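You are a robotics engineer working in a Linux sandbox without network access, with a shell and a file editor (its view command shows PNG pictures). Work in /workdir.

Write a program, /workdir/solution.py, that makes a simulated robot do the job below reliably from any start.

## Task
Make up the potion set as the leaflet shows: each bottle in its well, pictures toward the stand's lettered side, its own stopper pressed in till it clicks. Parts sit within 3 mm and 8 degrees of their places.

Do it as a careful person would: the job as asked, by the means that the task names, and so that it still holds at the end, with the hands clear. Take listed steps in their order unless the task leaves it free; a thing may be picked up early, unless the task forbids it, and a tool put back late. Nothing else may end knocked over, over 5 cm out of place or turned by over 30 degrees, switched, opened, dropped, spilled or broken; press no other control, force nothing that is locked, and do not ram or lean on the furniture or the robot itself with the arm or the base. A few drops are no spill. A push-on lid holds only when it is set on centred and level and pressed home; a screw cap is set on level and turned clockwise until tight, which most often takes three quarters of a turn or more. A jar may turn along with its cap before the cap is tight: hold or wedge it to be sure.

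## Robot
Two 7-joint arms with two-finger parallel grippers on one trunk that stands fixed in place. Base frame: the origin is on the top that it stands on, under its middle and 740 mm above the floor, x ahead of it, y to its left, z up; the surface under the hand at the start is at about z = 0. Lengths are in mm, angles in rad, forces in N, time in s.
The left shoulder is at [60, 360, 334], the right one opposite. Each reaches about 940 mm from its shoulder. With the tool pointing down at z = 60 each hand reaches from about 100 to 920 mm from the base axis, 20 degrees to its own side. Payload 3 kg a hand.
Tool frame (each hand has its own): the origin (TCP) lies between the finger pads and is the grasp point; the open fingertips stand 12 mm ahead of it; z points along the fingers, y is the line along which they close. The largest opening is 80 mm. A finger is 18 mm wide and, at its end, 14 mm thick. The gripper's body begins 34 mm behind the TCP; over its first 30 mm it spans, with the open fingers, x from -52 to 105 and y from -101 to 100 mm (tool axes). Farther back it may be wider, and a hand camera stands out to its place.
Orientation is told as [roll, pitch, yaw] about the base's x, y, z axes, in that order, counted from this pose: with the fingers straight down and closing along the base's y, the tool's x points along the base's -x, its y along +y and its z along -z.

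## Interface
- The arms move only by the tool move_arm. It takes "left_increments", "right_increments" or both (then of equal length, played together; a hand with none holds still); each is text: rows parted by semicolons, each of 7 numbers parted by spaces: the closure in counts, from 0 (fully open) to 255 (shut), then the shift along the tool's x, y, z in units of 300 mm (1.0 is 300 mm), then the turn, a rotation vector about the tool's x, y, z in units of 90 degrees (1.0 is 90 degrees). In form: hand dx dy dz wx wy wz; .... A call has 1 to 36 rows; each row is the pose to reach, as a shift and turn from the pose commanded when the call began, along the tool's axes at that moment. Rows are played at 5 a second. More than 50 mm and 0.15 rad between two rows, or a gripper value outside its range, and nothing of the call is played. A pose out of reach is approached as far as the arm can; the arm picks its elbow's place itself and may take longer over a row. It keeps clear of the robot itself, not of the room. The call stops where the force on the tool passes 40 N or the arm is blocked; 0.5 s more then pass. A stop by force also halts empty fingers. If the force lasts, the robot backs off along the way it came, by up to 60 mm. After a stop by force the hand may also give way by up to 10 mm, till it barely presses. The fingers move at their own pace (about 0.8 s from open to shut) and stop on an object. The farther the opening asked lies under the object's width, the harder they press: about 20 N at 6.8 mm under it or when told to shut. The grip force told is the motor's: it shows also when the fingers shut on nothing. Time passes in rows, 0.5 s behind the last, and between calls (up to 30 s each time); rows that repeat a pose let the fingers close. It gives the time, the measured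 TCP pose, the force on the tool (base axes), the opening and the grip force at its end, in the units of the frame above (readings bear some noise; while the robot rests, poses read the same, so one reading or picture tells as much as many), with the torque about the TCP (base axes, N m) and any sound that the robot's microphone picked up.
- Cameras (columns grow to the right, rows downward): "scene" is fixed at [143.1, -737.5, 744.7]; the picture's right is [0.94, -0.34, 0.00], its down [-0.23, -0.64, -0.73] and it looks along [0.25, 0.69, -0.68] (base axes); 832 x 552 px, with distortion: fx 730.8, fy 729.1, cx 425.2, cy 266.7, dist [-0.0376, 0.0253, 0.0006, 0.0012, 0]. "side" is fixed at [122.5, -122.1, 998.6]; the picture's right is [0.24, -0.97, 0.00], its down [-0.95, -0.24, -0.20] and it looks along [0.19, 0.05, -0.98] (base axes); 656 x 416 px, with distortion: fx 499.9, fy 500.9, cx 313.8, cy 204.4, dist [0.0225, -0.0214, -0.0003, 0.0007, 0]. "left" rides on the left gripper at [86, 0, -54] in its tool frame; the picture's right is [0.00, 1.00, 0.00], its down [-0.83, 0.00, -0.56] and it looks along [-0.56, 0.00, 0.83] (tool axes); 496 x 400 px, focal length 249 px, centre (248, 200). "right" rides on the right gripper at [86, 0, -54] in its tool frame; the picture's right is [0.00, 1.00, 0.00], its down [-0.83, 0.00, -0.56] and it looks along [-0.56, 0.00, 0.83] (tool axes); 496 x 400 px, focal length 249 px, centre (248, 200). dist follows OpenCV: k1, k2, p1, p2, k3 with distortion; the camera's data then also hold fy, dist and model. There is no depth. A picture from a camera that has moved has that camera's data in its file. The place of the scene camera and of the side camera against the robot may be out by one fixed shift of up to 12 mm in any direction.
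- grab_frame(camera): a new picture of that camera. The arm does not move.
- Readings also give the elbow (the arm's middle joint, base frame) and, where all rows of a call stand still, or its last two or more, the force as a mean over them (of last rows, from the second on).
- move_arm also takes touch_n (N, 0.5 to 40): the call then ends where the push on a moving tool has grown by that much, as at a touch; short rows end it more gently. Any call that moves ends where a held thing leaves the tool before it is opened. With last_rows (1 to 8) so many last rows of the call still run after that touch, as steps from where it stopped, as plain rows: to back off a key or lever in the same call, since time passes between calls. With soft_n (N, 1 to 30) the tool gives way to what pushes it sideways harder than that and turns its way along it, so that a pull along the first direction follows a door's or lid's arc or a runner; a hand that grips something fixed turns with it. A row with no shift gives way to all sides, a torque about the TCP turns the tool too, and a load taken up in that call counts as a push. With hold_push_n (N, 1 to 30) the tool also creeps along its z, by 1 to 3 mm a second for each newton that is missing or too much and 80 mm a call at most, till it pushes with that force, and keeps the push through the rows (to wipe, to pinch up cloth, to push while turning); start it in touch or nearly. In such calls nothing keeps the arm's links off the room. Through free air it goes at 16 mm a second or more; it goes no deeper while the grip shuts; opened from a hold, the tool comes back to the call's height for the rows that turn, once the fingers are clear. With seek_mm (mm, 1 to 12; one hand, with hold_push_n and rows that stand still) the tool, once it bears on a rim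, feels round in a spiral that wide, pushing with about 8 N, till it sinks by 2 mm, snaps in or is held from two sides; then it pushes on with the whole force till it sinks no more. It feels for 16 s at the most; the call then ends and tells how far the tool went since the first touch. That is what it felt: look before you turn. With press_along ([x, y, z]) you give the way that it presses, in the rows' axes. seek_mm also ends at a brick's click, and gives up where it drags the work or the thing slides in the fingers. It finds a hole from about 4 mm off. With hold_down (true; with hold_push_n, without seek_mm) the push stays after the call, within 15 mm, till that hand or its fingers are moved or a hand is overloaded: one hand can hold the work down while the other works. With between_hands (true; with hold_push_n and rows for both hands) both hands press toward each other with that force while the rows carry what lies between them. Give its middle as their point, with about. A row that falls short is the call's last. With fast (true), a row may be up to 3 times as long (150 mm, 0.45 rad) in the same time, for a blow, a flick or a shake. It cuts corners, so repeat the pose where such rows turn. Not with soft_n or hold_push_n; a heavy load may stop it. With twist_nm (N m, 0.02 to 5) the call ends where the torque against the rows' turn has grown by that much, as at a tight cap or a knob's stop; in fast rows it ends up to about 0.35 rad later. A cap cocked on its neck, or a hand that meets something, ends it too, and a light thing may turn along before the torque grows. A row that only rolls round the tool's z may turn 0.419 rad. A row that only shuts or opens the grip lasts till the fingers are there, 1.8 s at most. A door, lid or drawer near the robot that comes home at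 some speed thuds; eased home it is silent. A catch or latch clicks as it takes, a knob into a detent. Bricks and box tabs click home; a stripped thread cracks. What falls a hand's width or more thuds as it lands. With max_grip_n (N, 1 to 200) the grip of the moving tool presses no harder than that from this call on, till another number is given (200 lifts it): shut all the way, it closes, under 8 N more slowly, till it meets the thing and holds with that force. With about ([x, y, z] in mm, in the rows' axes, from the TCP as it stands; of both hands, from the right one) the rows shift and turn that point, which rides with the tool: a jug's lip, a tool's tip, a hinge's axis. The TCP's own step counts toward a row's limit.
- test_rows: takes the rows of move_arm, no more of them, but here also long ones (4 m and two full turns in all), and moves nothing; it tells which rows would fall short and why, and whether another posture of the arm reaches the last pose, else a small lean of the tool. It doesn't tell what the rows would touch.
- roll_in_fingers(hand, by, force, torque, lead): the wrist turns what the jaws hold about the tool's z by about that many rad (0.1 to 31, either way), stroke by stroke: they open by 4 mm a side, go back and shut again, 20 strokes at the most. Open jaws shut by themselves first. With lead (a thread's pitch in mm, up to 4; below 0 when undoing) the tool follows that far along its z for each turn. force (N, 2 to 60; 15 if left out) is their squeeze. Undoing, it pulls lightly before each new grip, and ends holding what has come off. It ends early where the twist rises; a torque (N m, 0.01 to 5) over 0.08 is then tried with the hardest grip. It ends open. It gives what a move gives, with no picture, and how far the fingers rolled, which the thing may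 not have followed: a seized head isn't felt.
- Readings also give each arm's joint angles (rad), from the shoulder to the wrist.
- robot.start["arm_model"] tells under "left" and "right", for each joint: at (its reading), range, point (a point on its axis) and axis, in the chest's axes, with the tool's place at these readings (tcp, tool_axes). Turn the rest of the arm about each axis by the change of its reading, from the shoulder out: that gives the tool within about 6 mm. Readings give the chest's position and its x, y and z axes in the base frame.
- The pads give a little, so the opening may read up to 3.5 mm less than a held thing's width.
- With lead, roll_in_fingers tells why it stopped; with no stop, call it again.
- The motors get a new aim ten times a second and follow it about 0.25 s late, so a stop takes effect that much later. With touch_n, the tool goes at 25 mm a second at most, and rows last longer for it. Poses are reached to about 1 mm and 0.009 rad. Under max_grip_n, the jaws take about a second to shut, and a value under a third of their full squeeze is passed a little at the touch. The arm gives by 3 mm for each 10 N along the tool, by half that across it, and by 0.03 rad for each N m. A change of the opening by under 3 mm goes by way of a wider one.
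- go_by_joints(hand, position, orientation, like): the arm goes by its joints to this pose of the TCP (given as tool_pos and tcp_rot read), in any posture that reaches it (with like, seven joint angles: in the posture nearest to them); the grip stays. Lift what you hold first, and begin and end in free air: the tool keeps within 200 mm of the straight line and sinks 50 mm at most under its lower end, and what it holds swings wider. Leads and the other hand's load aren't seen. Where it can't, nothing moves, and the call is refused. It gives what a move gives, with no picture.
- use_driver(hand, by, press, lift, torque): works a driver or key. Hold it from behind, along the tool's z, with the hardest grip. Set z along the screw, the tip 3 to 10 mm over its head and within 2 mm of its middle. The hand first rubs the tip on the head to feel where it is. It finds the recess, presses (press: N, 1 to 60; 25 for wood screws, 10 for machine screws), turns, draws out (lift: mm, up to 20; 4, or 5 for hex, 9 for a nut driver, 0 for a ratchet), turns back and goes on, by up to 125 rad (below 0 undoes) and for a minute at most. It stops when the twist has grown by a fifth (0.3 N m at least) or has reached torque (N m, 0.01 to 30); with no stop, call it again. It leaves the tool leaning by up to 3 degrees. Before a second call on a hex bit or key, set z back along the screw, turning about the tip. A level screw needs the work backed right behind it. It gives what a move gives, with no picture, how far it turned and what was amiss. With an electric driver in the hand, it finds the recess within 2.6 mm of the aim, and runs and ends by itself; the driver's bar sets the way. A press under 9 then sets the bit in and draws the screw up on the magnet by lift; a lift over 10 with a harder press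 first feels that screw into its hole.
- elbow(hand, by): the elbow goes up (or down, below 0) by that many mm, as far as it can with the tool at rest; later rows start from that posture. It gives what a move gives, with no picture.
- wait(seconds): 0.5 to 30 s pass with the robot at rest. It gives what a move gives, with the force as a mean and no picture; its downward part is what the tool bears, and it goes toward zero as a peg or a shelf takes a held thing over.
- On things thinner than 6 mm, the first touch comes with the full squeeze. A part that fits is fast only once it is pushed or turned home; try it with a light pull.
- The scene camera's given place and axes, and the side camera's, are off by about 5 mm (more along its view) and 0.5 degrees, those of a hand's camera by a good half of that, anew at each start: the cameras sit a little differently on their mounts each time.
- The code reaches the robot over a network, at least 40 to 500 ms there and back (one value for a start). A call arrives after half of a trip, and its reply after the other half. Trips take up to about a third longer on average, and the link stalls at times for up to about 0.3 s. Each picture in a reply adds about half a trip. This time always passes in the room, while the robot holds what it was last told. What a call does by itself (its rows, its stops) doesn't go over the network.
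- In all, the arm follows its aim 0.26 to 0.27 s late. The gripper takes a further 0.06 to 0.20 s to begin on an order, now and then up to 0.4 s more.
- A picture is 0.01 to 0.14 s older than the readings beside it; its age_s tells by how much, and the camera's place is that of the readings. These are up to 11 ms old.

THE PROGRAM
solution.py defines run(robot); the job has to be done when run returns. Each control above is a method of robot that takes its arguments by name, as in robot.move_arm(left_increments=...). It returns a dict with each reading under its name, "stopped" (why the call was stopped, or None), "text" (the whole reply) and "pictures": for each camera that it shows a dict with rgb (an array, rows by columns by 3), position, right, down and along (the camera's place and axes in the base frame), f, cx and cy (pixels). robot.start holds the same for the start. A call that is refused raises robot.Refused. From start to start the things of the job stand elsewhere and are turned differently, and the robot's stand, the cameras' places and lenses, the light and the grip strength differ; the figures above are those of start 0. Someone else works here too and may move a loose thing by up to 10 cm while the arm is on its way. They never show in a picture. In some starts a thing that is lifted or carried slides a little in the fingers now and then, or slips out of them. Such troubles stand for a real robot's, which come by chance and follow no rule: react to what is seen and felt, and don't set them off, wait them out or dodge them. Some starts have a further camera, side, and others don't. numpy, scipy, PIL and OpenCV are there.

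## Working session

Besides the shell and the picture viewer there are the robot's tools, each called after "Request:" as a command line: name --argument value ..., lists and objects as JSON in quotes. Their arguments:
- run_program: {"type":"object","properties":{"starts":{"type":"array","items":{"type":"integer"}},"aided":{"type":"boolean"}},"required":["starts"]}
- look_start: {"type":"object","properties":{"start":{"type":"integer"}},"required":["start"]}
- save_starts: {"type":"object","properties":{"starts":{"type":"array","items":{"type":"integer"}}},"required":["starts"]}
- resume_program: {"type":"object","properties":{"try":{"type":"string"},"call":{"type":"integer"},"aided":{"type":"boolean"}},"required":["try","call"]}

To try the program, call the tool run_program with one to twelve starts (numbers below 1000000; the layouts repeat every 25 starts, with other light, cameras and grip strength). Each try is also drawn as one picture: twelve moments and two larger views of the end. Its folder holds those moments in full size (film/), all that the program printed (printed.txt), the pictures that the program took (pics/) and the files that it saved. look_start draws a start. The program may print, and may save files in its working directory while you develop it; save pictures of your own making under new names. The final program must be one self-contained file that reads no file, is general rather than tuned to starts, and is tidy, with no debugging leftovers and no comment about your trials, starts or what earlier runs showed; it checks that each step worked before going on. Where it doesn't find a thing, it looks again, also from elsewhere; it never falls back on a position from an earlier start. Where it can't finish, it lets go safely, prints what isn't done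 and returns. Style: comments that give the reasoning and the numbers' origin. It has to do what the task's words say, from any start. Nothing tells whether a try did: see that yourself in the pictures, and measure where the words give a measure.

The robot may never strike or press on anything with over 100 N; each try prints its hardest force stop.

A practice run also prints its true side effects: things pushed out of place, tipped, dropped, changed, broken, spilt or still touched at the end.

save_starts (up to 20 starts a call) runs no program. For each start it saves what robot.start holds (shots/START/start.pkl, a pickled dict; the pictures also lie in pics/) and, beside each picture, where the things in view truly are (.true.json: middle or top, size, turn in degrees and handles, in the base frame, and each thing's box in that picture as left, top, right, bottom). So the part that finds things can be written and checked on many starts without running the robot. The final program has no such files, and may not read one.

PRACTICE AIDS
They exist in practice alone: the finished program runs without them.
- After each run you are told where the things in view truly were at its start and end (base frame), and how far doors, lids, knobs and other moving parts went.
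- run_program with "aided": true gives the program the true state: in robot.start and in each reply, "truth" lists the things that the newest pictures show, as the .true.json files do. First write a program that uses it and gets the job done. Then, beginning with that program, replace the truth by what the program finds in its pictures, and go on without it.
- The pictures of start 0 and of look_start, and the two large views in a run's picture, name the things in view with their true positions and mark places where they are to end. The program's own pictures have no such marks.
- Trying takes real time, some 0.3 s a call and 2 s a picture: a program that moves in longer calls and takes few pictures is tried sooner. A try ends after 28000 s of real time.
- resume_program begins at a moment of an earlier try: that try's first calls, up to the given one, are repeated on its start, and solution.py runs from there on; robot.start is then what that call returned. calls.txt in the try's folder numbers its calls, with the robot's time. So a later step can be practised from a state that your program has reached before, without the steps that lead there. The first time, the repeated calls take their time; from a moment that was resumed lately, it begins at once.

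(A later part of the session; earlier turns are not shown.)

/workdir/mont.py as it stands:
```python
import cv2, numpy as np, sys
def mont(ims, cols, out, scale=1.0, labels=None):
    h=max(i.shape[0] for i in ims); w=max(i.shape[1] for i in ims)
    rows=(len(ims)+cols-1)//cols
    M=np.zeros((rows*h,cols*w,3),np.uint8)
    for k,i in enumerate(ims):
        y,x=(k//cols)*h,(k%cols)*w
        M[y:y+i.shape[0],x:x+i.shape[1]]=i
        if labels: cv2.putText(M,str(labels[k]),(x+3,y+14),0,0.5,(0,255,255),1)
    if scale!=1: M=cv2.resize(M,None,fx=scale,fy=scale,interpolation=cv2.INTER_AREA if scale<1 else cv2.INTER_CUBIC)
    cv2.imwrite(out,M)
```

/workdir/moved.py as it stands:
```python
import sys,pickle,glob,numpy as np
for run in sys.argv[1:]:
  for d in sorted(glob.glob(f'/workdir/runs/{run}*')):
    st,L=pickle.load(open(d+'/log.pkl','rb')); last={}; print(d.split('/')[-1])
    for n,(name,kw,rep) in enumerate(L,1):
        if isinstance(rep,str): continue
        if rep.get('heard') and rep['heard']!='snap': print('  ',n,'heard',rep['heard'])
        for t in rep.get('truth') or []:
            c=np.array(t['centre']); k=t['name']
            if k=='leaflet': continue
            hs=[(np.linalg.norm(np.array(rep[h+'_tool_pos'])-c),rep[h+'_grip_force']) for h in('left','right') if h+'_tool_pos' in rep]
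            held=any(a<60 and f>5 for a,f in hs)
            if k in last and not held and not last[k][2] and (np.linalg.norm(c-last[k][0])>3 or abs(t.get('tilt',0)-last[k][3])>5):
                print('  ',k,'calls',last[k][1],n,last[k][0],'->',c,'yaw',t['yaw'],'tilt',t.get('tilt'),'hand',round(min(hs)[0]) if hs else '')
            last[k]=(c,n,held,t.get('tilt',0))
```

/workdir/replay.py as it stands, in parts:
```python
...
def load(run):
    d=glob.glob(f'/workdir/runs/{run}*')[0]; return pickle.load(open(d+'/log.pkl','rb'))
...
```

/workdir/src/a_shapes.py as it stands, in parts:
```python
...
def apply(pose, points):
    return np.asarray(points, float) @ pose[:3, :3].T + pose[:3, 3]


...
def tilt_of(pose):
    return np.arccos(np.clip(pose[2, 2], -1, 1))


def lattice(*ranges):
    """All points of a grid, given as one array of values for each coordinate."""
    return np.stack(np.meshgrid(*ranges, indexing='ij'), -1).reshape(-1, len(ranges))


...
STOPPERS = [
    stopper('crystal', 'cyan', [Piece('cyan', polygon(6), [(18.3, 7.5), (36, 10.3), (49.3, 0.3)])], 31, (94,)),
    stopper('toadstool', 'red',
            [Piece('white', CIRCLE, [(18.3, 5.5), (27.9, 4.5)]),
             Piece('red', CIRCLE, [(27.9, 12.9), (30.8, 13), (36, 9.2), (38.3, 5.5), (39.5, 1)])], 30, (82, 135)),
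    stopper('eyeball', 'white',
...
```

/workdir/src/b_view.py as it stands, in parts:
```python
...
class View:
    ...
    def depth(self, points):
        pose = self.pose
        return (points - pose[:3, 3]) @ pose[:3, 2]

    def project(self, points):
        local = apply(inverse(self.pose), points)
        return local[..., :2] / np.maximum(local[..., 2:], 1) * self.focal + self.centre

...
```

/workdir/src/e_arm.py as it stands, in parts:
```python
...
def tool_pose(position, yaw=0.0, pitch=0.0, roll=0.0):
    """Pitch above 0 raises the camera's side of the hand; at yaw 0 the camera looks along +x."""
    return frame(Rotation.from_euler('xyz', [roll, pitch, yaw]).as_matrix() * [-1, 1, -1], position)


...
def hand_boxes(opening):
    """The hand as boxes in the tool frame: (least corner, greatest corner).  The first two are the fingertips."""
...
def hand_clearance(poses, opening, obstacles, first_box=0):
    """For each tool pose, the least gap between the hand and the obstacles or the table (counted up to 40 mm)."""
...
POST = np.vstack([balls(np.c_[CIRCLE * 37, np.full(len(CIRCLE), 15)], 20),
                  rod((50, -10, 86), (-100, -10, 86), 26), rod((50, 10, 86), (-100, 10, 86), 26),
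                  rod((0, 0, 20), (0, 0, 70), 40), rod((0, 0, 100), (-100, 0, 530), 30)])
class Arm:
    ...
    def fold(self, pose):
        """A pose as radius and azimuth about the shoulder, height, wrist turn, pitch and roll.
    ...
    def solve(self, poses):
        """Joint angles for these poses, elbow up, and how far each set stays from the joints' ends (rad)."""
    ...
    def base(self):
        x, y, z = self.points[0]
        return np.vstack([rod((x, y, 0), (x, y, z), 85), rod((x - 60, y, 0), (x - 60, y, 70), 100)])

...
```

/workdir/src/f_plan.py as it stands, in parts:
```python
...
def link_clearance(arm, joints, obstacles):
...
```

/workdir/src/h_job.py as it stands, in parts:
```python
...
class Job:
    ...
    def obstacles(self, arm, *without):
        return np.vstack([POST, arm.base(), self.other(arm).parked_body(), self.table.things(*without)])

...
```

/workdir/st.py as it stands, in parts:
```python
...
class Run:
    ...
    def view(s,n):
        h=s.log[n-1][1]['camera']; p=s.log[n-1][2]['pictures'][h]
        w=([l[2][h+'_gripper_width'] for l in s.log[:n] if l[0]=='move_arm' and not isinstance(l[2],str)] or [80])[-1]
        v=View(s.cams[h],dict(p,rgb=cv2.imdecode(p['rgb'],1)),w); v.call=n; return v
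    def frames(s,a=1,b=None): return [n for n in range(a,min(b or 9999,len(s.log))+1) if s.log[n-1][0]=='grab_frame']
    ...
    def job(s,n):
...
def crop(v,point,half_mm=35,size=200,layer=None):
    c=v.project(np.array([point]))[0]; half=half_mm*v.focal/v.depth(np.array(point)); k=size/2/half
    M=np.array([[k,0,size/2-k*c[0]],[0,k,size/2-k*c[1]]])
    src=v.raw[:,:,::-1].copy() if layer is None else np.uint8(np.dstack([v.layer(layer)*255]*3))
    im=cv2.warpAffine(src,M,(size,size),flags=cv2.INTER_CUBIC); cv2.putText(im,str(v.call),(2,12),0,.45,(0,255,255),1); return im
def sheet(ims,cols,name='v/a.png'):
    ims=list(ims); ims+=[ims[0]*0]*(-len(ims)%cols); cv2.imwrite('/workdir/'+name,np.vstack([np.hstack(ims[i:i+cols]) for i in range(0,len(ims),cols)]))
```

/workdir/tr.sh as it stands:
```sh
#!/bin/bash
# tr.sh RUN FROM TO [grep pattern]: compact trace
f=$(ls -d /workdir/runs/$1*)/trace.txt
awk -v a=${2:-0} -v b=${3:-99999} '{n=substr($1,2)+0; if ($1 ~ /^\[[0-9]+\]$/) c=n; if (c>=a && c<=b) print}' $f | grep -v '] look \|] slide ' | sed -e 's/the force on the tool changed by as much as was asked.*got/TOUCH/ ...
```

```bash
cd /workdir && W=200 ./tr.sh 017_start18 60 135 '' | head -90; python3 moved.py 017_start18 | head -30
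```

```text
[62] move left 9 {} t 81.3 [217.0, -207.7, 154.0] [0.005, -0.363, -1.487] F [0.7, -0.2, -0.2] w 80.0 0.1 
[66] move left 20 {} t 89.2 [285.1, -318.8, 167.5] [-0.002, -0.136, 0.349] F [-0.1, -0.3, 0.5] w 80.0 0.0 
[67] fit_stand 7 views [ 292.51 -257.5 0. ] yaw 62.8 tilt 0.0 agree 561 of 561
[67] search_part six-sided bottle [ 85.32 -40. 0. ] yaw 77.2 tilt 0.0 score 0.68
[67] search_part round bottle [360.67 35.76 -0. ] yaw 0.0 tilt 0.0 score 0.62
[67] search_part oval bottle [395.8 -44.48 -0. ] yaw 157.0 tilt 0.0 score 0.69
[67] search_part square bottle [222.58 189. 0. ] yaw 49.7 tilt 0.0 score 0.76
[67] search_part crystal stopper [ 173.66 -322.44 10.54] yaw 180.0 tilt 91.4 score 0.54
[67] search_part toadstool stopper [298.91 -85.59 0. ] yaw 0.0 tilt 0.0 score 0.43
[67] search_part eyeball stopper [116.96 41.7 -0. ] yaw -0.0 tilt 0.0 score 0.34
[67] search_part pumpkin stopper [105.94 -98.47 -0. ] yaw -0.0 tilt 0.0 score 0.59
[67] == bring six-sided bottle (state saved)
[67] >> find_label six-sided bottle 
[67] label_evidence six-sided bottle best 180 ev 0.00 seen 0.00 (array([-0.35, 0. , 0. , -1.61, -2.16, -1.14]), array([0.4 , 0. , 0. , 1.61, 2.16, 1.14]))
[70] move left 15 {} t 113.8 [99.9, -36.8, 150.8] [0.004, 0.119, 0.26] F [0.1, -0.5, -0.9] w 80.0 0.1 
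[71] fit_part six-sided bottle [ 85.57 -40.53 0. ] yaw 77.6 tilt 0.0 support 0.76
[71] label_evidence six-sided bottle best 180 ev 0.00 seen 0.00 (array([-0.34, 0. , 0. , -1.61, -2.16, -1.14]), array([0.4 , 0. , 0. , 1.62, 2.16, 1.14]))
[72] test left hand would fall short: row 20 (row 20: the arm would meet the robot's body; short by 20.0 mm and 0.0 rad; another posture of the arm reaches the last pose)
[73] test left hand would fall short: row 21 (row 21: the arm would meet the robot's body; short by 18.0 mm and 0.0 rad; another posture of the arm reaches the last pose)
[76] move left 36 {} t 126.2 [98.2, -63.0, 189.4] [0.001, -0.246, 2.581] F [0.1, 0.6, 0.4] w 80.0 0.1 
[78] move left 15 {} t 130.4 [75.2, -80.3, 143.0] [0.004, -0.363, 1.311] F [0.7, 0.6, 0.5] w 80.0 0.0 
[79] fit_part six-sided bottle [ 85.66 -40.43 0. ] yaw 76.9 tilt 0.0 support 0.90
[79] label_evidence six-sided bottle best 180 ev 0.00 seen 0.00 (array([-0.36, 0. , -1. , -2.53, -2.16, -1.14]), array([0.41, 0. , 1. , 2.53, 2.16, 1.14]))
[82] move left 35 {} t 141.4 [299.7, 418.5, 570.2] [0.002, -0.002, -0.805] F [-0.2, -0.2, 0.0] w 80.0 0.1 
[85] move right 28 {} t 148.6 [43.9, 52.8, 181.1] [0.005, -0.37, -2.007] F [0.0, -0.1, 0.5] w 80.0 0.0 
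[86] fit_part six-sided bottle [ 84.89 -39.91 0. ] yaw 79.3 tilt 0.0 support 0.88
[86] label_evidence six-sided bottle best 180 ev 0.00 seen 0.00 (array([-1.18, 0. , -1. , -2.51, -2.14, -1.86]), array([1.29, 0. , 1. , 2.52, 2.14, 1.86]))
[89] move right 28 {} t 186.2 [299.8, -420.3, 568.5] [-0.002, -0.002, 0.799] F [-0.6, 0.3, 0.6] w 80.0 0.1 
[92] move left 29 {} t 193.7 [87.6, -40.9, 100.4] [-0.004, -0.527, 2.437] F [0.4, 0.5, -0.3] w 41.8 0.1 
[92] approach six-sided bottle left cost 8.4 final False width 32 height 41 lean -30 goal [230. 0. 0.] yaw 0.0 tilt 0.0
[92] >> take six-sided bottle 
[93] fit_part six-sided bottle [ 85.15 -40.87 -0. ] yaw -101.8 tilt 0.0 support 0.94
[94] move left 3 T t 195.7 [87.1, -41.1, 90.4] [0.003, -0.527, 2.41] F [0.7, -0.7, 0.0] w 41.8 0.0 
[95] fit_part six-sided bottle [ 85.21 -40.63 0. ] yaw -101.7 tilt 0.0 support 0.97
[96] move left 8 T t 198.8 [86.2, -41.6, 59.0] [0.0, -0.519, 2.412] F [-0.1, 0.0, -0.2] w 41.8 0.0 
[97] fit_part six-sided bottle [ 85.32 -41.33 0. ] yaw -99.3 tilt 0.0 support 0.89
[98] move left 4 T t 201.2 [86.9, -42.4, 43.6] [-0.002, -0.522, 2.461] F [0.5, 0.6, 0.1] w 41.8 0.1 
[99] fit_part six-sided bottle [ 85.2 -41.23 0. ] yaw -98.4 tilt 0.0 support 0.80
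[100] move left 2 {} t 203.3 [86.9, -42.5, 43.8] [-0.002, -0.52, 2.46] F [0.9, -0.4, 0.4] w 32.0 32.4 
[101] move left 3 {} t 204.7 [86.7, -42.4, 64.5] [-0.002, -0.52, 2.461] F [0.0, -0.1, -1.2] w 31.8 32.1 
[101] >> place six-sided bottle 
[104] move left 36 {} t 216.0 [350.6, 96.2, 220.4] [-0.002, -0.052, -0.85] F [0.1, -0.8, -0.7] w 0.0 23.2 ['heard: thud', 'stopped in row 35 (left hand): the held thing left the tool; the commanded po
[104] SETBACK the six-sided bottle slipped from the fingers
[104] >> back_off
[105] move left 1 {} t 217.0 [350.7, 96.3, 220.6] [-0.002, -0.051, -0.85] F [0.1, 0.3, 0.9] w 0.0 23.2 
[105] >> survey
[108] move left 9 {} t 220.4 [385.5, 270.4, 324.8] [-0.002, 0.002, 0.002] F [0.2, 0.1, 0.2] w 79.9 0.1 
[112] move left 9 {} t 224.3 [386.4, 69.4, 326.8] [-0.002, 0.002, 0.0] F [-0.2, 0.2, -0.2] w 79.9 0.1 
[116] move left 8 {} t 227.9 [301.5, 30.5, 247.0] [0.003, 0.6, 0.0] F [-0.6, 0.3, -0.4] w 79.9 0.1 
[120] move left 9 {} t 231.8 [301.0, 230.2, 246.2] [0.004, 0.598, 0.0] F [0.2, 0.9, 0.7] w 79.9 0.0 
[124] move left 12 {} t 236.3 [297.9, 420.4, 568.4] [-0.004, -0.004, -0.799] F [0.7, 0.0, 0.8] w 79.9 0.1 
[127] move right 10 {} t 239.8 [385.4, -329.8, 326.9] [0.002, 0.002, 0.007] F [1.4, 0.0, 0.4] w 80.0 0.0 
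[131] move right 9 {} t 243.7 [387.6, -129.3, 325.5] [0.0, 0.002, -0.003] F [-0.7, -0.1, -0.5] w 80.0 0.1 
[135] move right 8 {} t 247.4 [302.1, -100.7, 246.3] [0.0, 0.597, -0.002] F [0.0, 0.4, -1.3] w 80.0 0.1 
017_start18
   104 heard thud
   six-sided potion bottle calls 103 104 [ 85. -41.  56.] -> [272. 135.  16.] yaw 84.0 tilt 90 hand 222
```

```bash
cd /workdir && W=170 ./tr.sh 017_start18 135 420 'search_[a-z]* six|SETB|bring|approach|test|fit_part six|likeness' | head -90;  W=170 ./tr.sh 017_start18 420 9999 'SETB|bring|approach|test' | head -30
```

```text
[140] search_part six-sided bottle [306.12 131.63 16.23] yaw 84.7 tilt 89.6 score 0.68
[140] == bring six-sided bottle (state saved)
[148] search_part six-sided bottle [332.17 138.92 16.1 ] yaw 98.5 tilt 90.3 score 0.20
[148] search_propped six-sided bottle [231.65 107.9 71.38] yaw 142.3 tilt 111.5 score 0.10
[156] search_part six-sided bottle [326.02 135.02 16.39] yaw 91.7 tilt 91.4 score 0.22
[156] search_propped six-sided bottle [319.81 128.79 14.63] yaw -101.2 tilt 87.8 score 0.29
[160] search_part six-sided bottle [319.22 130.45 15.23] yaw 87.5 tilt 88.4 score 0.31
[160] search_propped six-sided bottle [316.24 130.42 15.75] yaw 84.2 tilt 89.7 score 0.34
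[164] search_part six-sided bottle [318.06 129.97 15.61] yaw 84.9 tilt 89.5 score 0.32
[164] search_propped six-sided bottle None score 0.00
[168] search_part six-sided bottle [322.69 132.07 14.95] yaw 91.4 tilt 87.6 score 0.24
[168] search_propped six-sided bottle None score 0.00
[168] SETBACK the six-sided bottle is not to be seen
[204] search_part six-sided bottle [306.01 131.55 16.49] yaw 84.3 tilt 89.7 score 0.70
[204] == bring six-sided bottle (state saved)
[212] search_part six-sided bottle [290.55 131.49 0. ] yaw -6.1 tilt 0.0 score 0.28
[212] search_propped six-sided bottle None score 0.00
[216] search_part six-sided bottle [285.94 133.33 -0. ] yaw 132.8 tilt 0.0 score 0.21
[216] search_propped six-sided bottle [306.55 131.52 15.77] yaw 84.7 tilt 89.7 score 0.70
[220] search_part six-sided bottle [286.48 132.97 0. ] yaw 129.9 tilt 0.0 score 0.20
[220] search_propped six-sided bottle [306.35 131.41 16.1 ] yaw -95.8 tilt 90.1 score 0.69
[230] approach six-sided bottle right cost 35.6 final False width 20 height 68 lean -70 goal [291.65 102.5 16.45] yaw -60.0 tilt 90.0
[231] fit_part six-sided bottle [306.14 131.15 16.1 ] yaw -96.2 tilt 90.1 support 0.76
[233] fit_part six-sided bottle [306.01 131.07 16.1 ] yaw -96.3 tilt 90.1 support 0.71
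[235] fit_part six-sided bottle [306.18 130.9 16.1 ] yaw -96.3 tilt 90.1 support 0.47
[235] likeness 0.64
[237] fit_part six-sided bottle [306.18 130.9 16.1 ] yaw -96.3 tilt 90.1 support 0.00
[237] SETBACK the six-sided bottle is not where it was
[238] == bring six-sided bottle (state saved)
[246] search_part six-sided bottle [240.98 149.12 15.95] yaw -108.8 tilt 89.0 score 0.32
[246] search_propped six-sided bottle [306.1 131.67 16.81] yaw 82.9 tilt 90.7 score 0.69
[250] search_part six-sided bottle [239.27 144.12 14.61] yaw -96.3 tilt 86.4 score 0.37
[250] search_propped six-sided bottle [305.92 131.76 16.02] yaw -96.0 tilt 89.9 score 0.69
[256] search_part six-sided bottle [319.79 131.31 15.46] yaw 87.5 tilt 88.8 score 0.26
[256] search_propped six-sided bottle [305.93 131.75 15.75] yaw 84.3 tilt 89.9 score 0.65
[256] SETBACK there is no way to take the six-sided bottle
[292] search_part six-sided bottle [306.18 131.67 16.11] yaw 84.8 tilt 89.5 score 0.70
[292] == bring six-sided bottle (state saved)
[300] search_part six-sided bottle [241.06 137.78 15.04] yaw -94.6 tilt 89.6 score 0.39
[300] search_propped six-sided bottle None score 0.00
[304] search_part six-sided bottle [240.27 138.51 15.71] yaw -95.2 tilt 89.6 score 0.39
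[304] search_propped six-sided bottle [306.3 131.39 16.09] yaw 83.9 tilt 90.0 score 0.70
[311] search_part six-sided bottle [289.33 132.1 0. ] yaw 140.8 tilt 0.0 score 0.22
[311] search_propped six-sided bottle [319.53 130.17 15.56] yaw -97.5 tilt 89.2 score 0.28
[315] search_part six-sided bottle [291.47 133.19 0. ] yaw 8.1 tilt 0.0 score 0.19
[315] search_propped six-sided bottle [306.96 131.94 15.76] yaw -96.6 tilt 89.6 score 0.65
[318] approach six-sided bottle right cost 34.4 final False width 21 height 68 lean -70 goal [291.65 102.5 16.6 ] yaw -60.0 tilt 90.0
[319] fit_part six-sided bottle [306.04 130.9 15.76] yaw -97.3 tilt 89.6 support 0.73
[321] fit_part six-sided bottle [306.25 131. 15.76] yaw -97.3 tilt 89.6 support 0.72
[323] fit_part six-sided bottle [305.84 130.74 15.76] yaw -97.3 tilt 89.6 support 0.49
[323] likeness 0.63
[325] fit_part six-sided bottle [305.84 130.74 15.76] yaw -97.3 tilt 89.6 support 0.00
[325] SETBACK the six-sided bottle is not where it was
[326] == bring six-sided bottle (state saved)
[334] search_part six-sided bottle [240.68 148.02 16.06] yaw -108.1 tilt 89.2 score 0.34
[334] search_propped six-sided bottle [238.73 142.25 14.04] yaw 79.3 tilt 86.7 score 0.37
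[338] search_part six-sided bottle [305.93 131.56 16.19] yaw 84.6 tilt 89.7 score 0.67
[338] search_propped six-sided bottle [305.84 131.53 16.7 ] yaw -95.1 tilt 90.4 score 0.68
[344] search_part six-sided bottle [319.97 132.1 15.69] yaw 89.6 tilt 88.4 score 0.26
[344] search_propped six-sided bottle [305.79 131.65 15.89] yaw -96.1 tilt 89.8 score 0.65
[344] SETBACK there is no way to take the six-sided bottle
[380] search_part six-sided bottle [237.33 130.61 15.58] yaw -82.3 tilt 88.9 score 0.37
[380] == bring round bottle (state saved)
[391] approach round bottle left cost 0.8 final True width 32 height 41 lean 0 goal [ 279.42 -282.09 4. ] yaw 62.8 tilt 0.0
[417] == bring oval bottle (state saved)
[420] approach oval bottle left cost 0.8 final True width 25 height 41 lean 0 goal [ 305.57 -232.56 4. ] yaw 62.8 tilt 0.0
[420] approach oval bottle left cost 0.8 final True width 25 height 41 lean 0 goal [ 305.57 -232.56 4. ] yaw 62.8 tilt 0.0
[446] == bring square bottle (state saved)
[454] test right hand would fall short: row 12, 13, 14 (row 12: the arm would meet the other arm; short by 25.0 mm and 0.0 rad; another posture of the arm reaches the las
[455] test right hand would fall short: row 12, 13, 14 (row 12: the arm would meet the other arm; short by 35.0 mm and 0.0 rad; another posture of the arm reaches the las
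[456] test right hand would fall short: row 12, 13, 14 (row 12: the arm would meet the other arm; short by 20.0 mm and 0.0 rad; another posture of the arm reaches the las
[457] test right hand would fall short: row 12, 13, 14 (row 12: the arm would meet the other arm; short by 36.0 mm and 0.0 rad; another posture of the arm reaches the las
[460] approach square bottle right cost 6.5 final True width 20 height 68 lean -20 goal [ 331.24 -182.96 4. ] yaw 62.9 tilt 0.0
[496] == bring toadstool stopper (state saved)
[502] approach toadstool stopper left cost 0.7 final True width 26 height 30 lean 0 goal [ 279.79 -280.71 65. ] yaw 2.2 tilt 0.0
[512] test left hand would fall short: row 5, 6 (row 5: the arm would meet the other arm; short by 32.0 mm and 0.0 rad; another posture of the arm reaches the last pose)
[513] test left hand would fall short: row 6, 7, 8 (row 6: the arm would meet the other arm; short by 48.0 mm and 0.0 rad; another posture of the arm reaches the last pos
[514] test left hand would fall short: row 6, 7, 8 (row 6: the arm would meet the other arm; short by 38.0 mm and 0.0 rad; another posture of the arm reaches the last pos
[515] test left hand would fall short: row 9, 10 (row 9: the arm would meet the other arm; short by 81.0 mm and 0.0 rad; another posture of the arm reaches the last pose)
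[515] SETBACK there is no way to carry the toadstool stopper
[564] == bring toadstool stopper (state saved)
[582] approach toadstool stopper left cost 0.7 final True width 26 height 30 lean 0 goal [ 280.09 -280.23 65. ] yaw 2.2 tilt 0.0
[603] == bring eyeball stopper (state saved)
[606] approach eyeball stopper left cost 3.0 final True width 23 height 28.4 lean -20 goal [ 306.74 -230.07 65. ] yaw 2.7 tilt 0.0
[627] == bring pumpkin stopper (state saved)
[630] approach pumpkin stopper left cost 1.4 final True width 25 height 26 lean 0 goal [ 332.1 -181.11 65. ] yaw 1.3 tilt 0.0
```

```bash
cd /workdir && python3 - <<'E'
exec(open('/workdir/st.py').read())
r=Run('017_start18')
ims=[crop(r.view(f),[272,135,16],100,330) for f in (144,148,156,160)]
for f in (231,233,235,237):
    im=r.view(f).raw[:,:,::-1].copy(); cv2.putText(im,str(f),(2,12),0,.45,(0,255,255),1); ims.append(cv2.resize(im[:, 48:448],(330,330)))
sheet(ims,4)
E
W=260 ./tr.sh 017_start18 502 520 'move|test|joints'
```

```text
[502] move left 26 {} t 1015.1 [298.2, -84.9, 83.7] [-0.003, 0.0, -1.831] F [0.3, -0.3, -0.5] w 35.4 0.1 
[504] move left 2 T t 1016.9 [299.4, -86.2, 76.3] [0.005, -0.001, -1.835] F [0.3, -0.8, -0.2] w 35.4 0.1 
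[506] move left 9 T t 1020.1 [299.8, -86.2, 43.4] [-0.004, 0.0, -1.831] F [-0.8, 1.2, -0.7] w 35.4 0.1 
[508] move left 4 T t 1022.5 [299.2, -85.5, 29.0] [0.005, -0.002, -1.833] F [0.2, -0.1, 0.2] w 35.4 0.1 
[510] move left 2 {} t 1024.5 [299.1, -85.5, 29.0] [0.005, -0.002, -1.833] F [0.3, 0.1, -0.6] w 24.1 31.8 
[511] move left 3 {} t 1026.0 [299.0, -84.9, 48.9] [0.005, -0.002, -1.833] F [-1.2, -0.4, 0.7] w 24.1 31.8 
[512] test left hand would fall short: row 5, 6 (row 5: the arm would meet the other arm; short by 32.0 mm and 0.0 rad; another posture of the arm reaches the last pose)
[513] test left hand would fall short: row 6, 7, 8 (row 6: the arm would meet the other arm; short by 48.0 mm and 0.0 rad; another posture of the arm reaches the last pose)
[514] test left hand would fall short: row 6, 7, 8 (row 6: the arm would meet the other arm; short by 38.0 mm and 0.0 rad; another posture of the arm reaches the last pose)
[515] test left hand would fall short: row 9, 10 (row 9: the arm would meet the other arm; short by 81.0 mm and 0.0 rad; another posture of the arm reaches the last pose)
[518] move left 4 {} t 1030.1 [299.6, -86.8, 43.7] [-0.004, 0.001, -1.832] F [0.2, 0.1, -0.3] w 24.1 31.6 
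[520] move left 3 T t 1032.1 [299.2, -85.4, 33.6] [0.004, 0.0, -1.833] F [-0.4, 0.6, 1.0] w 24.1 32.1 
```

View /workdir/v/a.png

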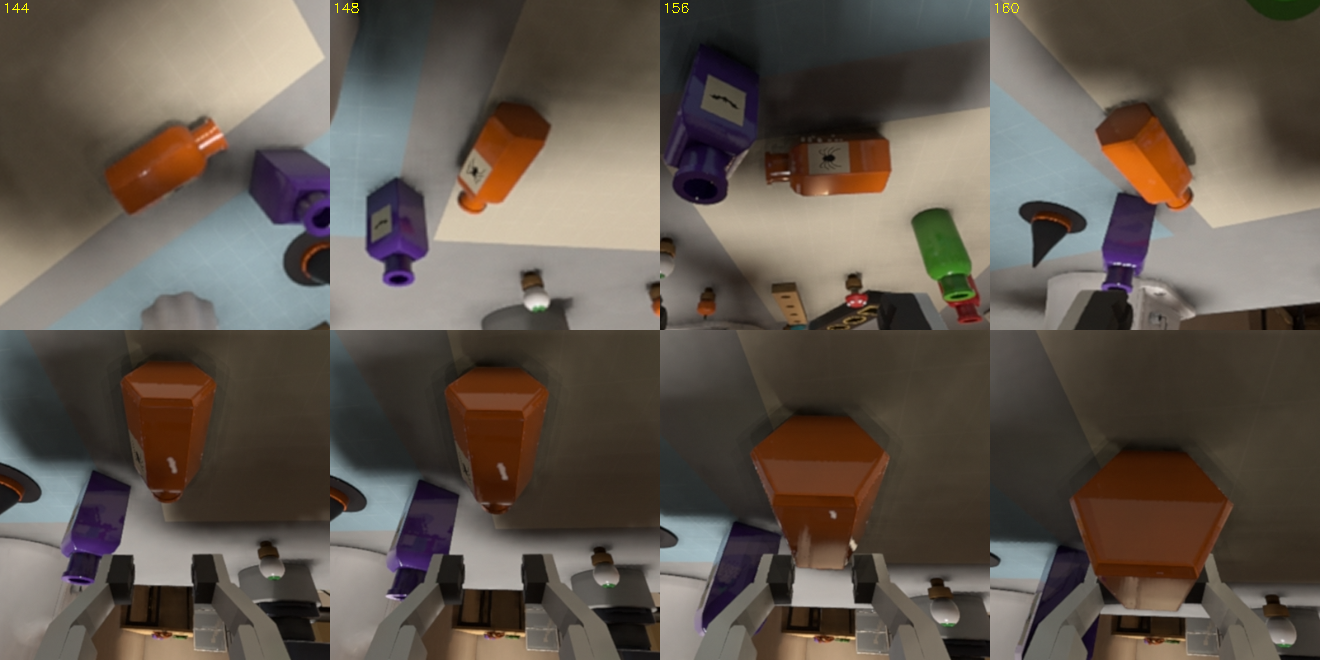

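```bash
cd /workdir && cat > t26.py <<'E'
exec(open('st.py').read())
r=Run('017_start18')
for n in (89,140,204,292,380,446,496,511,564):
    l=[x[2] for x in r.log[:n] if x[0] in('move_arm','go_by_joints')][-1]; print(n,[(l[h+'_tool_pos'],l[h+'_elbow'],l[h+'_joint angles'][2]) for h in ('left','right')])
def why(job,k,top=8):
    pose=job.table.at[k]; print(k.name,pose[:3,3],np.degrees(tilt_of(pose)))
    for arm in job.arms:
        ob=job.obstacles(arm,k); G=job.grasps[k]; P=pose@np.array([g.tool for g in G]); ok=np.flatnonzero((P[:,2,2]<-0.25)&(np.abs(P[:,2,1])<0.2))
        j,s=arm.solve(P[ok]); h=np.array([hand_clearance(P[i:i+1],G[i].width+10,ob)[0] for i in ok]); l=link_clearance(arm,j,ob)
        sc=np.minimum(np.minimum(h,l),s*60)
        for i in np.argsort(-sc)[:top]:
            p=P[ok[i]]; print('  ',arm.side,'h',G[ok[i]].height,'fold',np.degrees(arm.fold(p)[3:5]).round(),'yaw %.0f'%np.degrees(arm.fold(p)[3]+arm.fold(p)[1]),'spare %.2f hand %.0f link %.0f'%(s[i],h[i],l[i]))
why(Run('017_start23').job(202),STOPPERS[0])
why(Run('017_start16').job(311),STOPPERS[2])
why(Run('017_start18').job(67),STOPPERS[0])
E
python3 t26.py; python3 - <<'E'
exec(open('/workdir/st.py').read())
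r=Run('017_start23'); fs=r.frames(238,260)[:4]; job=r.job(238)
ims=[]
for f in fs:
    v=r.view(f); im=cv2.resize(v.raw[:,:,::-1].copy(),None,fx=1.5,fy=1.5)
    for b in np.vstack([POST,job.arms[1].base()]):
        d=v.depth(b[:3])
        if d>b[3]*1.1: cv2.circle(im,tuple(np.int32(v.project(b[None,:3])[0]*1.5)),int(1.5*v.focal*b[3]/np.sqrt(d*d-b[3]**2)),(0,255,0),1)
    ims.append(im)
sheet(ims,2)
E
```

```text
89 [([300.2, 418.5, 570.9], [-127.3, 326.3, 597.4], -0.024), ([299.8, -420.3, 568.5], [-127.1, -318.2, 599.0], -0.007)]
140 [([298.0, 420.2, 568.4], [-135.3, 406.1, 590.6], -0.185), ([300.5, -299.7, 246.9], [-3.4, -282.1, 647.2], 0.572)]
204 [([301.8, 230.1, 247.6], [15.2, 335.7, 658.1], 0.3), ([298.3, -420.6, 569.9], [-44.3, -164.0, 573.6], -2.826)]
292 [([300.0, 229.9, 246.0], [7.6, 307.2, 652.4], 0.552), ([299.6, -421.0, 569.8], [-130.5, -345.4, 599.1], -0.066)]
380 [([299.9, 229.8, 246.2], [-25.1, 185.9, 595.1], 1.054), ([300.9, -420.7, 570.5], [-117.4, -293.2, 600.8], 0.049)]
446 [([330.7, -294.2, 147.7], [279.9, 151.2, 453.3], 0.826), ([300.9, -420.7, 570.5], [-120.8, -292.8, 601.8], 0.047)]
496 [([299.9, 419.6, 571.9], [-29.8, 155.9, 572.8], 0.347), ([355.9, -243.2, 147.1], [92.3, -336.8, 656.2], 0.276)]
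511 [([299.0, -84.9, 48.9], [-41.3, 104.7, 505.0], 2.101), ([300.1, -419.3, 569.9], [-83.6, -214.8, 590.1], 0.215)]
564 [([301.4, 419.7, 570.1], [-119.0, 484.1, 580.0], -0.319), ([299.9, -299.5, 245.7], [-8.3, -156.5, 581.1], 1.045)]
crystal stopper [  17.28 -172.86   -0.  ] 0.0
   left h 14 fold [ 3. 10.] yaw -91 spare 0.93 hand 3 link 3
   left h 14 fold [18. 10.] yaw -76 spare 0.93 hand -2 link 5
   left h 14 fold [123.  30.] yaw 29 spare 0.77 hand -3 link -2
   left h 14 fold [123.  30.] yaw 29 spare 0.75 hand -3 link -3
   left h 14 fold [-57. -30.] yaw -151 spare 0.77 hand -3 link -2
   left h 14 fold [-57. -30.] yaw -151 spare 0.75 hand -4 link -3
   left h 14 fold [107.  50.] yaw 14 spare 0.89 hand -4 link 23
   left h 14 fold [108.  50.] yaw 14 spare 0.89 hand -5 link 21
   right h 14 fold [-59.  10.] yaw 44 spare 0.03 hand 13 link 31
   right h 14 fold [121. -10.] yaw 224 spare 0.03 hand 13 link 31
   right h 14 fold [31. 20.] yaw 134 spare 0.03 hand 7 link 30
   right h 14 fold [211. -20.] yaw 314 spare 0.03 hand 7 link 30
   right h 14 fold [30. 20.] yaw 134 spare 0.02 hand 6 link 27
   right h 14 fold [210. -20.] yaw 314 spare 0.02 hand 6 link 27
   right h 14 fold [-59.  20.] yaw 44 spare 0.01 hand 13 link 25
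   right h 14 fold [121. -20.] yaw 224 spare 0.01 hand 13 link 25
eyeball stopper [214.89 -92.64  10.11] 88.21544766023752
   left h 28.4 fold [-4. 22.] yaw -74 spare 0.80 hand -7 link 15
   left h 28.4 fold [-184.  -22.] yaw -254 spare 0.51 hand -7 link 15
   left h 28.4 fold [-4. 22.] yaw -74 spare 0.79 hand -10 link 14
   left h 28.4 fold [-184.  -22.] yaw -254 spare 0.51 hand -10 link 14
   left h 28.4 fold [-184.   28.] yaw -255 spare -0.06 hand -12 link 13
   left h 28.4 fold [ -4. -28.] yaw -75 spare -0.06 hand -12 link 13
   left h 28.4 fold [-4. 12.] yaw -75 spare 0.66 hand -14 link 9
   left h 28.4 fold [-184.  -12.] yaw -255 spare 0.51 hand -14 link 8
   right h 28.4 fold [ 42. -22.] yaw 106 spare 0.34 hand -7 link 15
   right h 28.4 fold [42. 48.] yaw 105 spare 0.67 hand -10 link 20
   right h 28.4 fold [ 42. -22.] yaw 106 spare 0.35 hand -10 link 14
   right h 28.4 fold [42. 58.] yaw 105 spare 0.79 hand -10 link 6
   right h 28.4 fold [42. 38.] yaw 105 spare 0.55 hand -10 link 22
   right h 28.4 fold [41. 48.] yaw 105 spare 0.67 hand -11 link 22
   right h 28.4 fold [41. 58.] yaw 105 spare 0.80 hand -11 link 7
   right h 28.4 fold [42. 38.] yaw 105 spare 0.55 hand -11 link 20
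crystal stopper [ 173.66 -322.44   10.54] 91.36486800923684
   left h 14 fold [-86. -11.] yaw -165 spare 0.84 hand 2 link 10
   left h 14 fold [-86. -11.] yaw -165 spare 0.83 hand 0 link 10
   left h 14 fold [94. 41.] yaw 15 spare 0.73 hand -5 link 11
   left h 14 fold [-86. -21.] yaw -165 spare 0.82 hand -5 link 29
   left h 14 fold [-86. -21.] yaw -165 spare 0.81 hand -8 link 27
   left h 14 fold [94. 41.] yaw 15 spare 0.72 hand -8 link 8
   left h 14 fold [94. 51.] yaw 15 spare 0.66 hand -14 link -2
   left h 14 fold [-86. -31.] yaw -165 spare 0.78 hand -15 link 22
   right h 14 fold [-3. 41.] yaw 15 spare 0.07 hand -5 link 11
   right h 14 fold [-3. 41.] yaw 15 spare 0.06 hand -8 link 8
   right h 14 fold [-3. 51.] yaw 15 spare 0.19 hand -14 link -2
   right h 14 fold [177. -31.] yaw 195 spare -0.05 hand -15 link 5
   right h 14 fold [177. -31.] yaw 195 spare -0.05 hand -15 link 5
   right h 14 fold [-3. 51.] yaw 15 spare 0.19 hand -15 link -5
   right h 14 fold [-3. 31.] yaw 15 spare -0.05 hand -17 link 5
   right h 14 fold [-2. 61.] yaw 15 spare 0.32 hand -13 link -18
```

View /workdir/v/a.png

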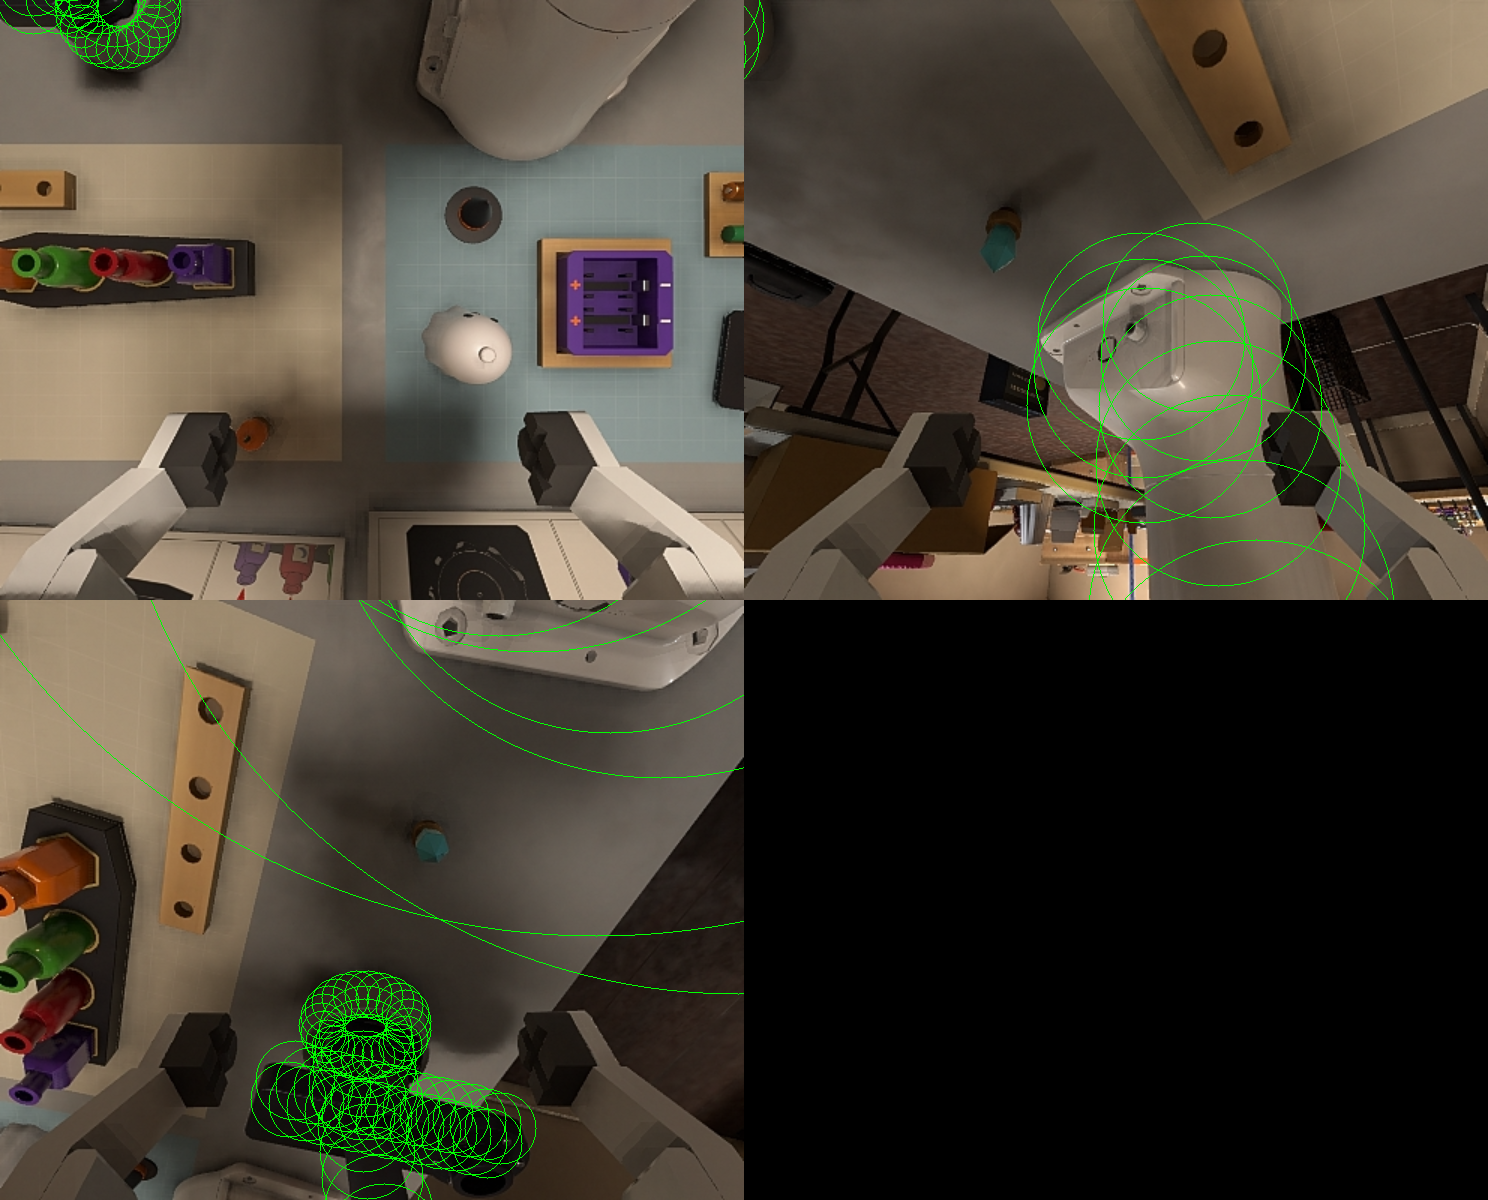

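```bash
cd /workdir && cat dev.py | head -40; cat > t27.py <<'E'
exec(open('st.py').read())
import json
def sview(i,cam='scene'):
    st=pickle.load(open(f'shots/{i}/start.pkl','rb')); p=st['pictures'][cam]
    R=np.array([p['right'],p['down'],p['along']]); t=np.array(p['position']); K=np.array([[p['f'],0,p['cx']],[0,p.get('fy',p['f']),p['cy']],[0,0,1]])
    def pr(X): return cv2.projectPoints(((np.array(X,float)-t)@R.T).reshape(-1,1,3),np.zeros(3),np.zeros(3),K,np.array(p.get('dist',[0]*5),float))[0][:,0]
    return st,np.array(p['rgb'])[:,:,::-1].copy(),pr
ims=[]
for i,h in ((0,'right'),(2,'left'),(23,'right'),(23,'left'),(10,'left'),(12,'right'),(19,'right'),(17,'left')):
    st,im,pr=sview(i); r,p,y=st[h+'_tcp_rot']; T=tool_pose(st[h+'_tool_pos'],y,p,r); c=pr(apply(T,[[20,0,-90]]))[0]; s=np.linalg.norm(pr(apply(T,[[20,0,-90]])+[0,0,1])[0]-c); s=max(s,np.linalg.norm(pr(apply(T,[[20,1,-90]]))[0]-c))
    k=480/(340*s); M=np.array([[k,0,240-k*c[0]],[0,k,240-k*c[1]]]); im=cv2.warpAffine(im,M,(480,480),flags=cv2.INTER_CUBIC)
    for n,b in enumerate(hand_boxes(80)[6:]):
        X=lattice(*b.T); P=pr(apply(T,X))@M[:,:2].T+M[:,2]
        for a in range(8):
            for d in (1,2,4):
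                if not a&d: cv2.line(im,tuple(np.int32(P[a])),tuple(np.int32(P[a+d])),[(0,255,0),(0,0,255),(255,0,0),(0,255,255),(255,0,255),(255,255,0),(0,128,255)][n],1)
    ims.append(im)
sheet(ims,4)
E
python3 t27.py
```

```text
import glob,pickle,time,os
for _f in sorted(glob.glob('/workdir/src/[a-z]_*.py')): exec(compile(open(_f).read(),_f,'exec'))
from mont import mont
np.set_printoptions(precision=2,suppress=True,linewidth=200)
def kind_of(n):
    for k in KINDS:
        if k.name.split()[0]==n.split()[0] and k.name.split()[-1]==n.split()[-1]: return k
def load8(run):
    L=pickle.load(open(f'{run}/log.pkl','rb')); C={'left':Camera(),'right':Camera()}
    V=[(l[0],l[1],View(C[l[1]],l[2],l[3][l[1]+'_gripper_width'])) for l in L if l[1] in C]
    for h in C:
        vs=[v for t,c,v in V if c==h and t=='survey']
        if vs: balance(C[h],vs)
    T={}
    for l in L:
        for t in l[4] or []: T[t['name'] if t['name']!='leaflet' else 'leaflet%d'%(t['centre'][1]>100)]=t
    return C,V,T
def yaw_of(P): return np.degrees(heading(P[:,0]))
def calibrated8(run):
    f=f'v/cal_{os.path.basename(run)}.pkl'
    C,V,T=load8(run)
    if not os.path.exists(f):
        t=T['potion stand']; S=shift(*t['centre'][:2],0)@spin('z',rad(t['yaw']))
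        for h in C:
            vs=[v for g,c,v in V if c==h and np.linalg.norm(v.pose[:3,3]-S[:3,3])<450]
            if vs: S=fit_stand(vs,S,(7,4,2,1.5),calibrate=C[h])[0]
        pickle.dump((S,{h:C[h].mount for h in C}),open(f,'wb'))
    S,M=pickle.load(open(f,'rb'))
    for h in C: C[h].mount=M[h]; C[h].calibrated=True
    return C,V,T,S
def draw(view,kind,pose,size=220,reach=1,half=None,edges=True):
    c=view.project(apply(pose,[[0,0,kind.height/2]]))[0]; half=half or kind.height*.62*view.focal/view.depth(apply(pose,[0,0,kind.height/2])); k=size/2/half
    M=np.array([[-k,0,size/2+k*c[0]],[0,-k,size/2+k*c[1]]])
    im=cv2.warpAffine(view.raw[:,:,::-1].copy(),M,(size,size),flags=cv2.INTER_CUBIC)
    P,N,_=outline(view,kind,pose)
    for p in view.project(apply(pose,P))@M[:,:2].T+M[:,2]: cv2.circle(im,tuple(np.round(p*8).astype(int)),8,(255,255,0),-1,shift=3)
    if edges:
        P,F,N,W=find_edges(view,view.clear,kind,pose,reach)
        for p,w in zip(F@M[:,:2].T+M[:,2],W):
            if w>.3: cv2.circle(im,tuple(np.round(p*8).astype(int)),8,(255,0,255),-1,shift=3)
```

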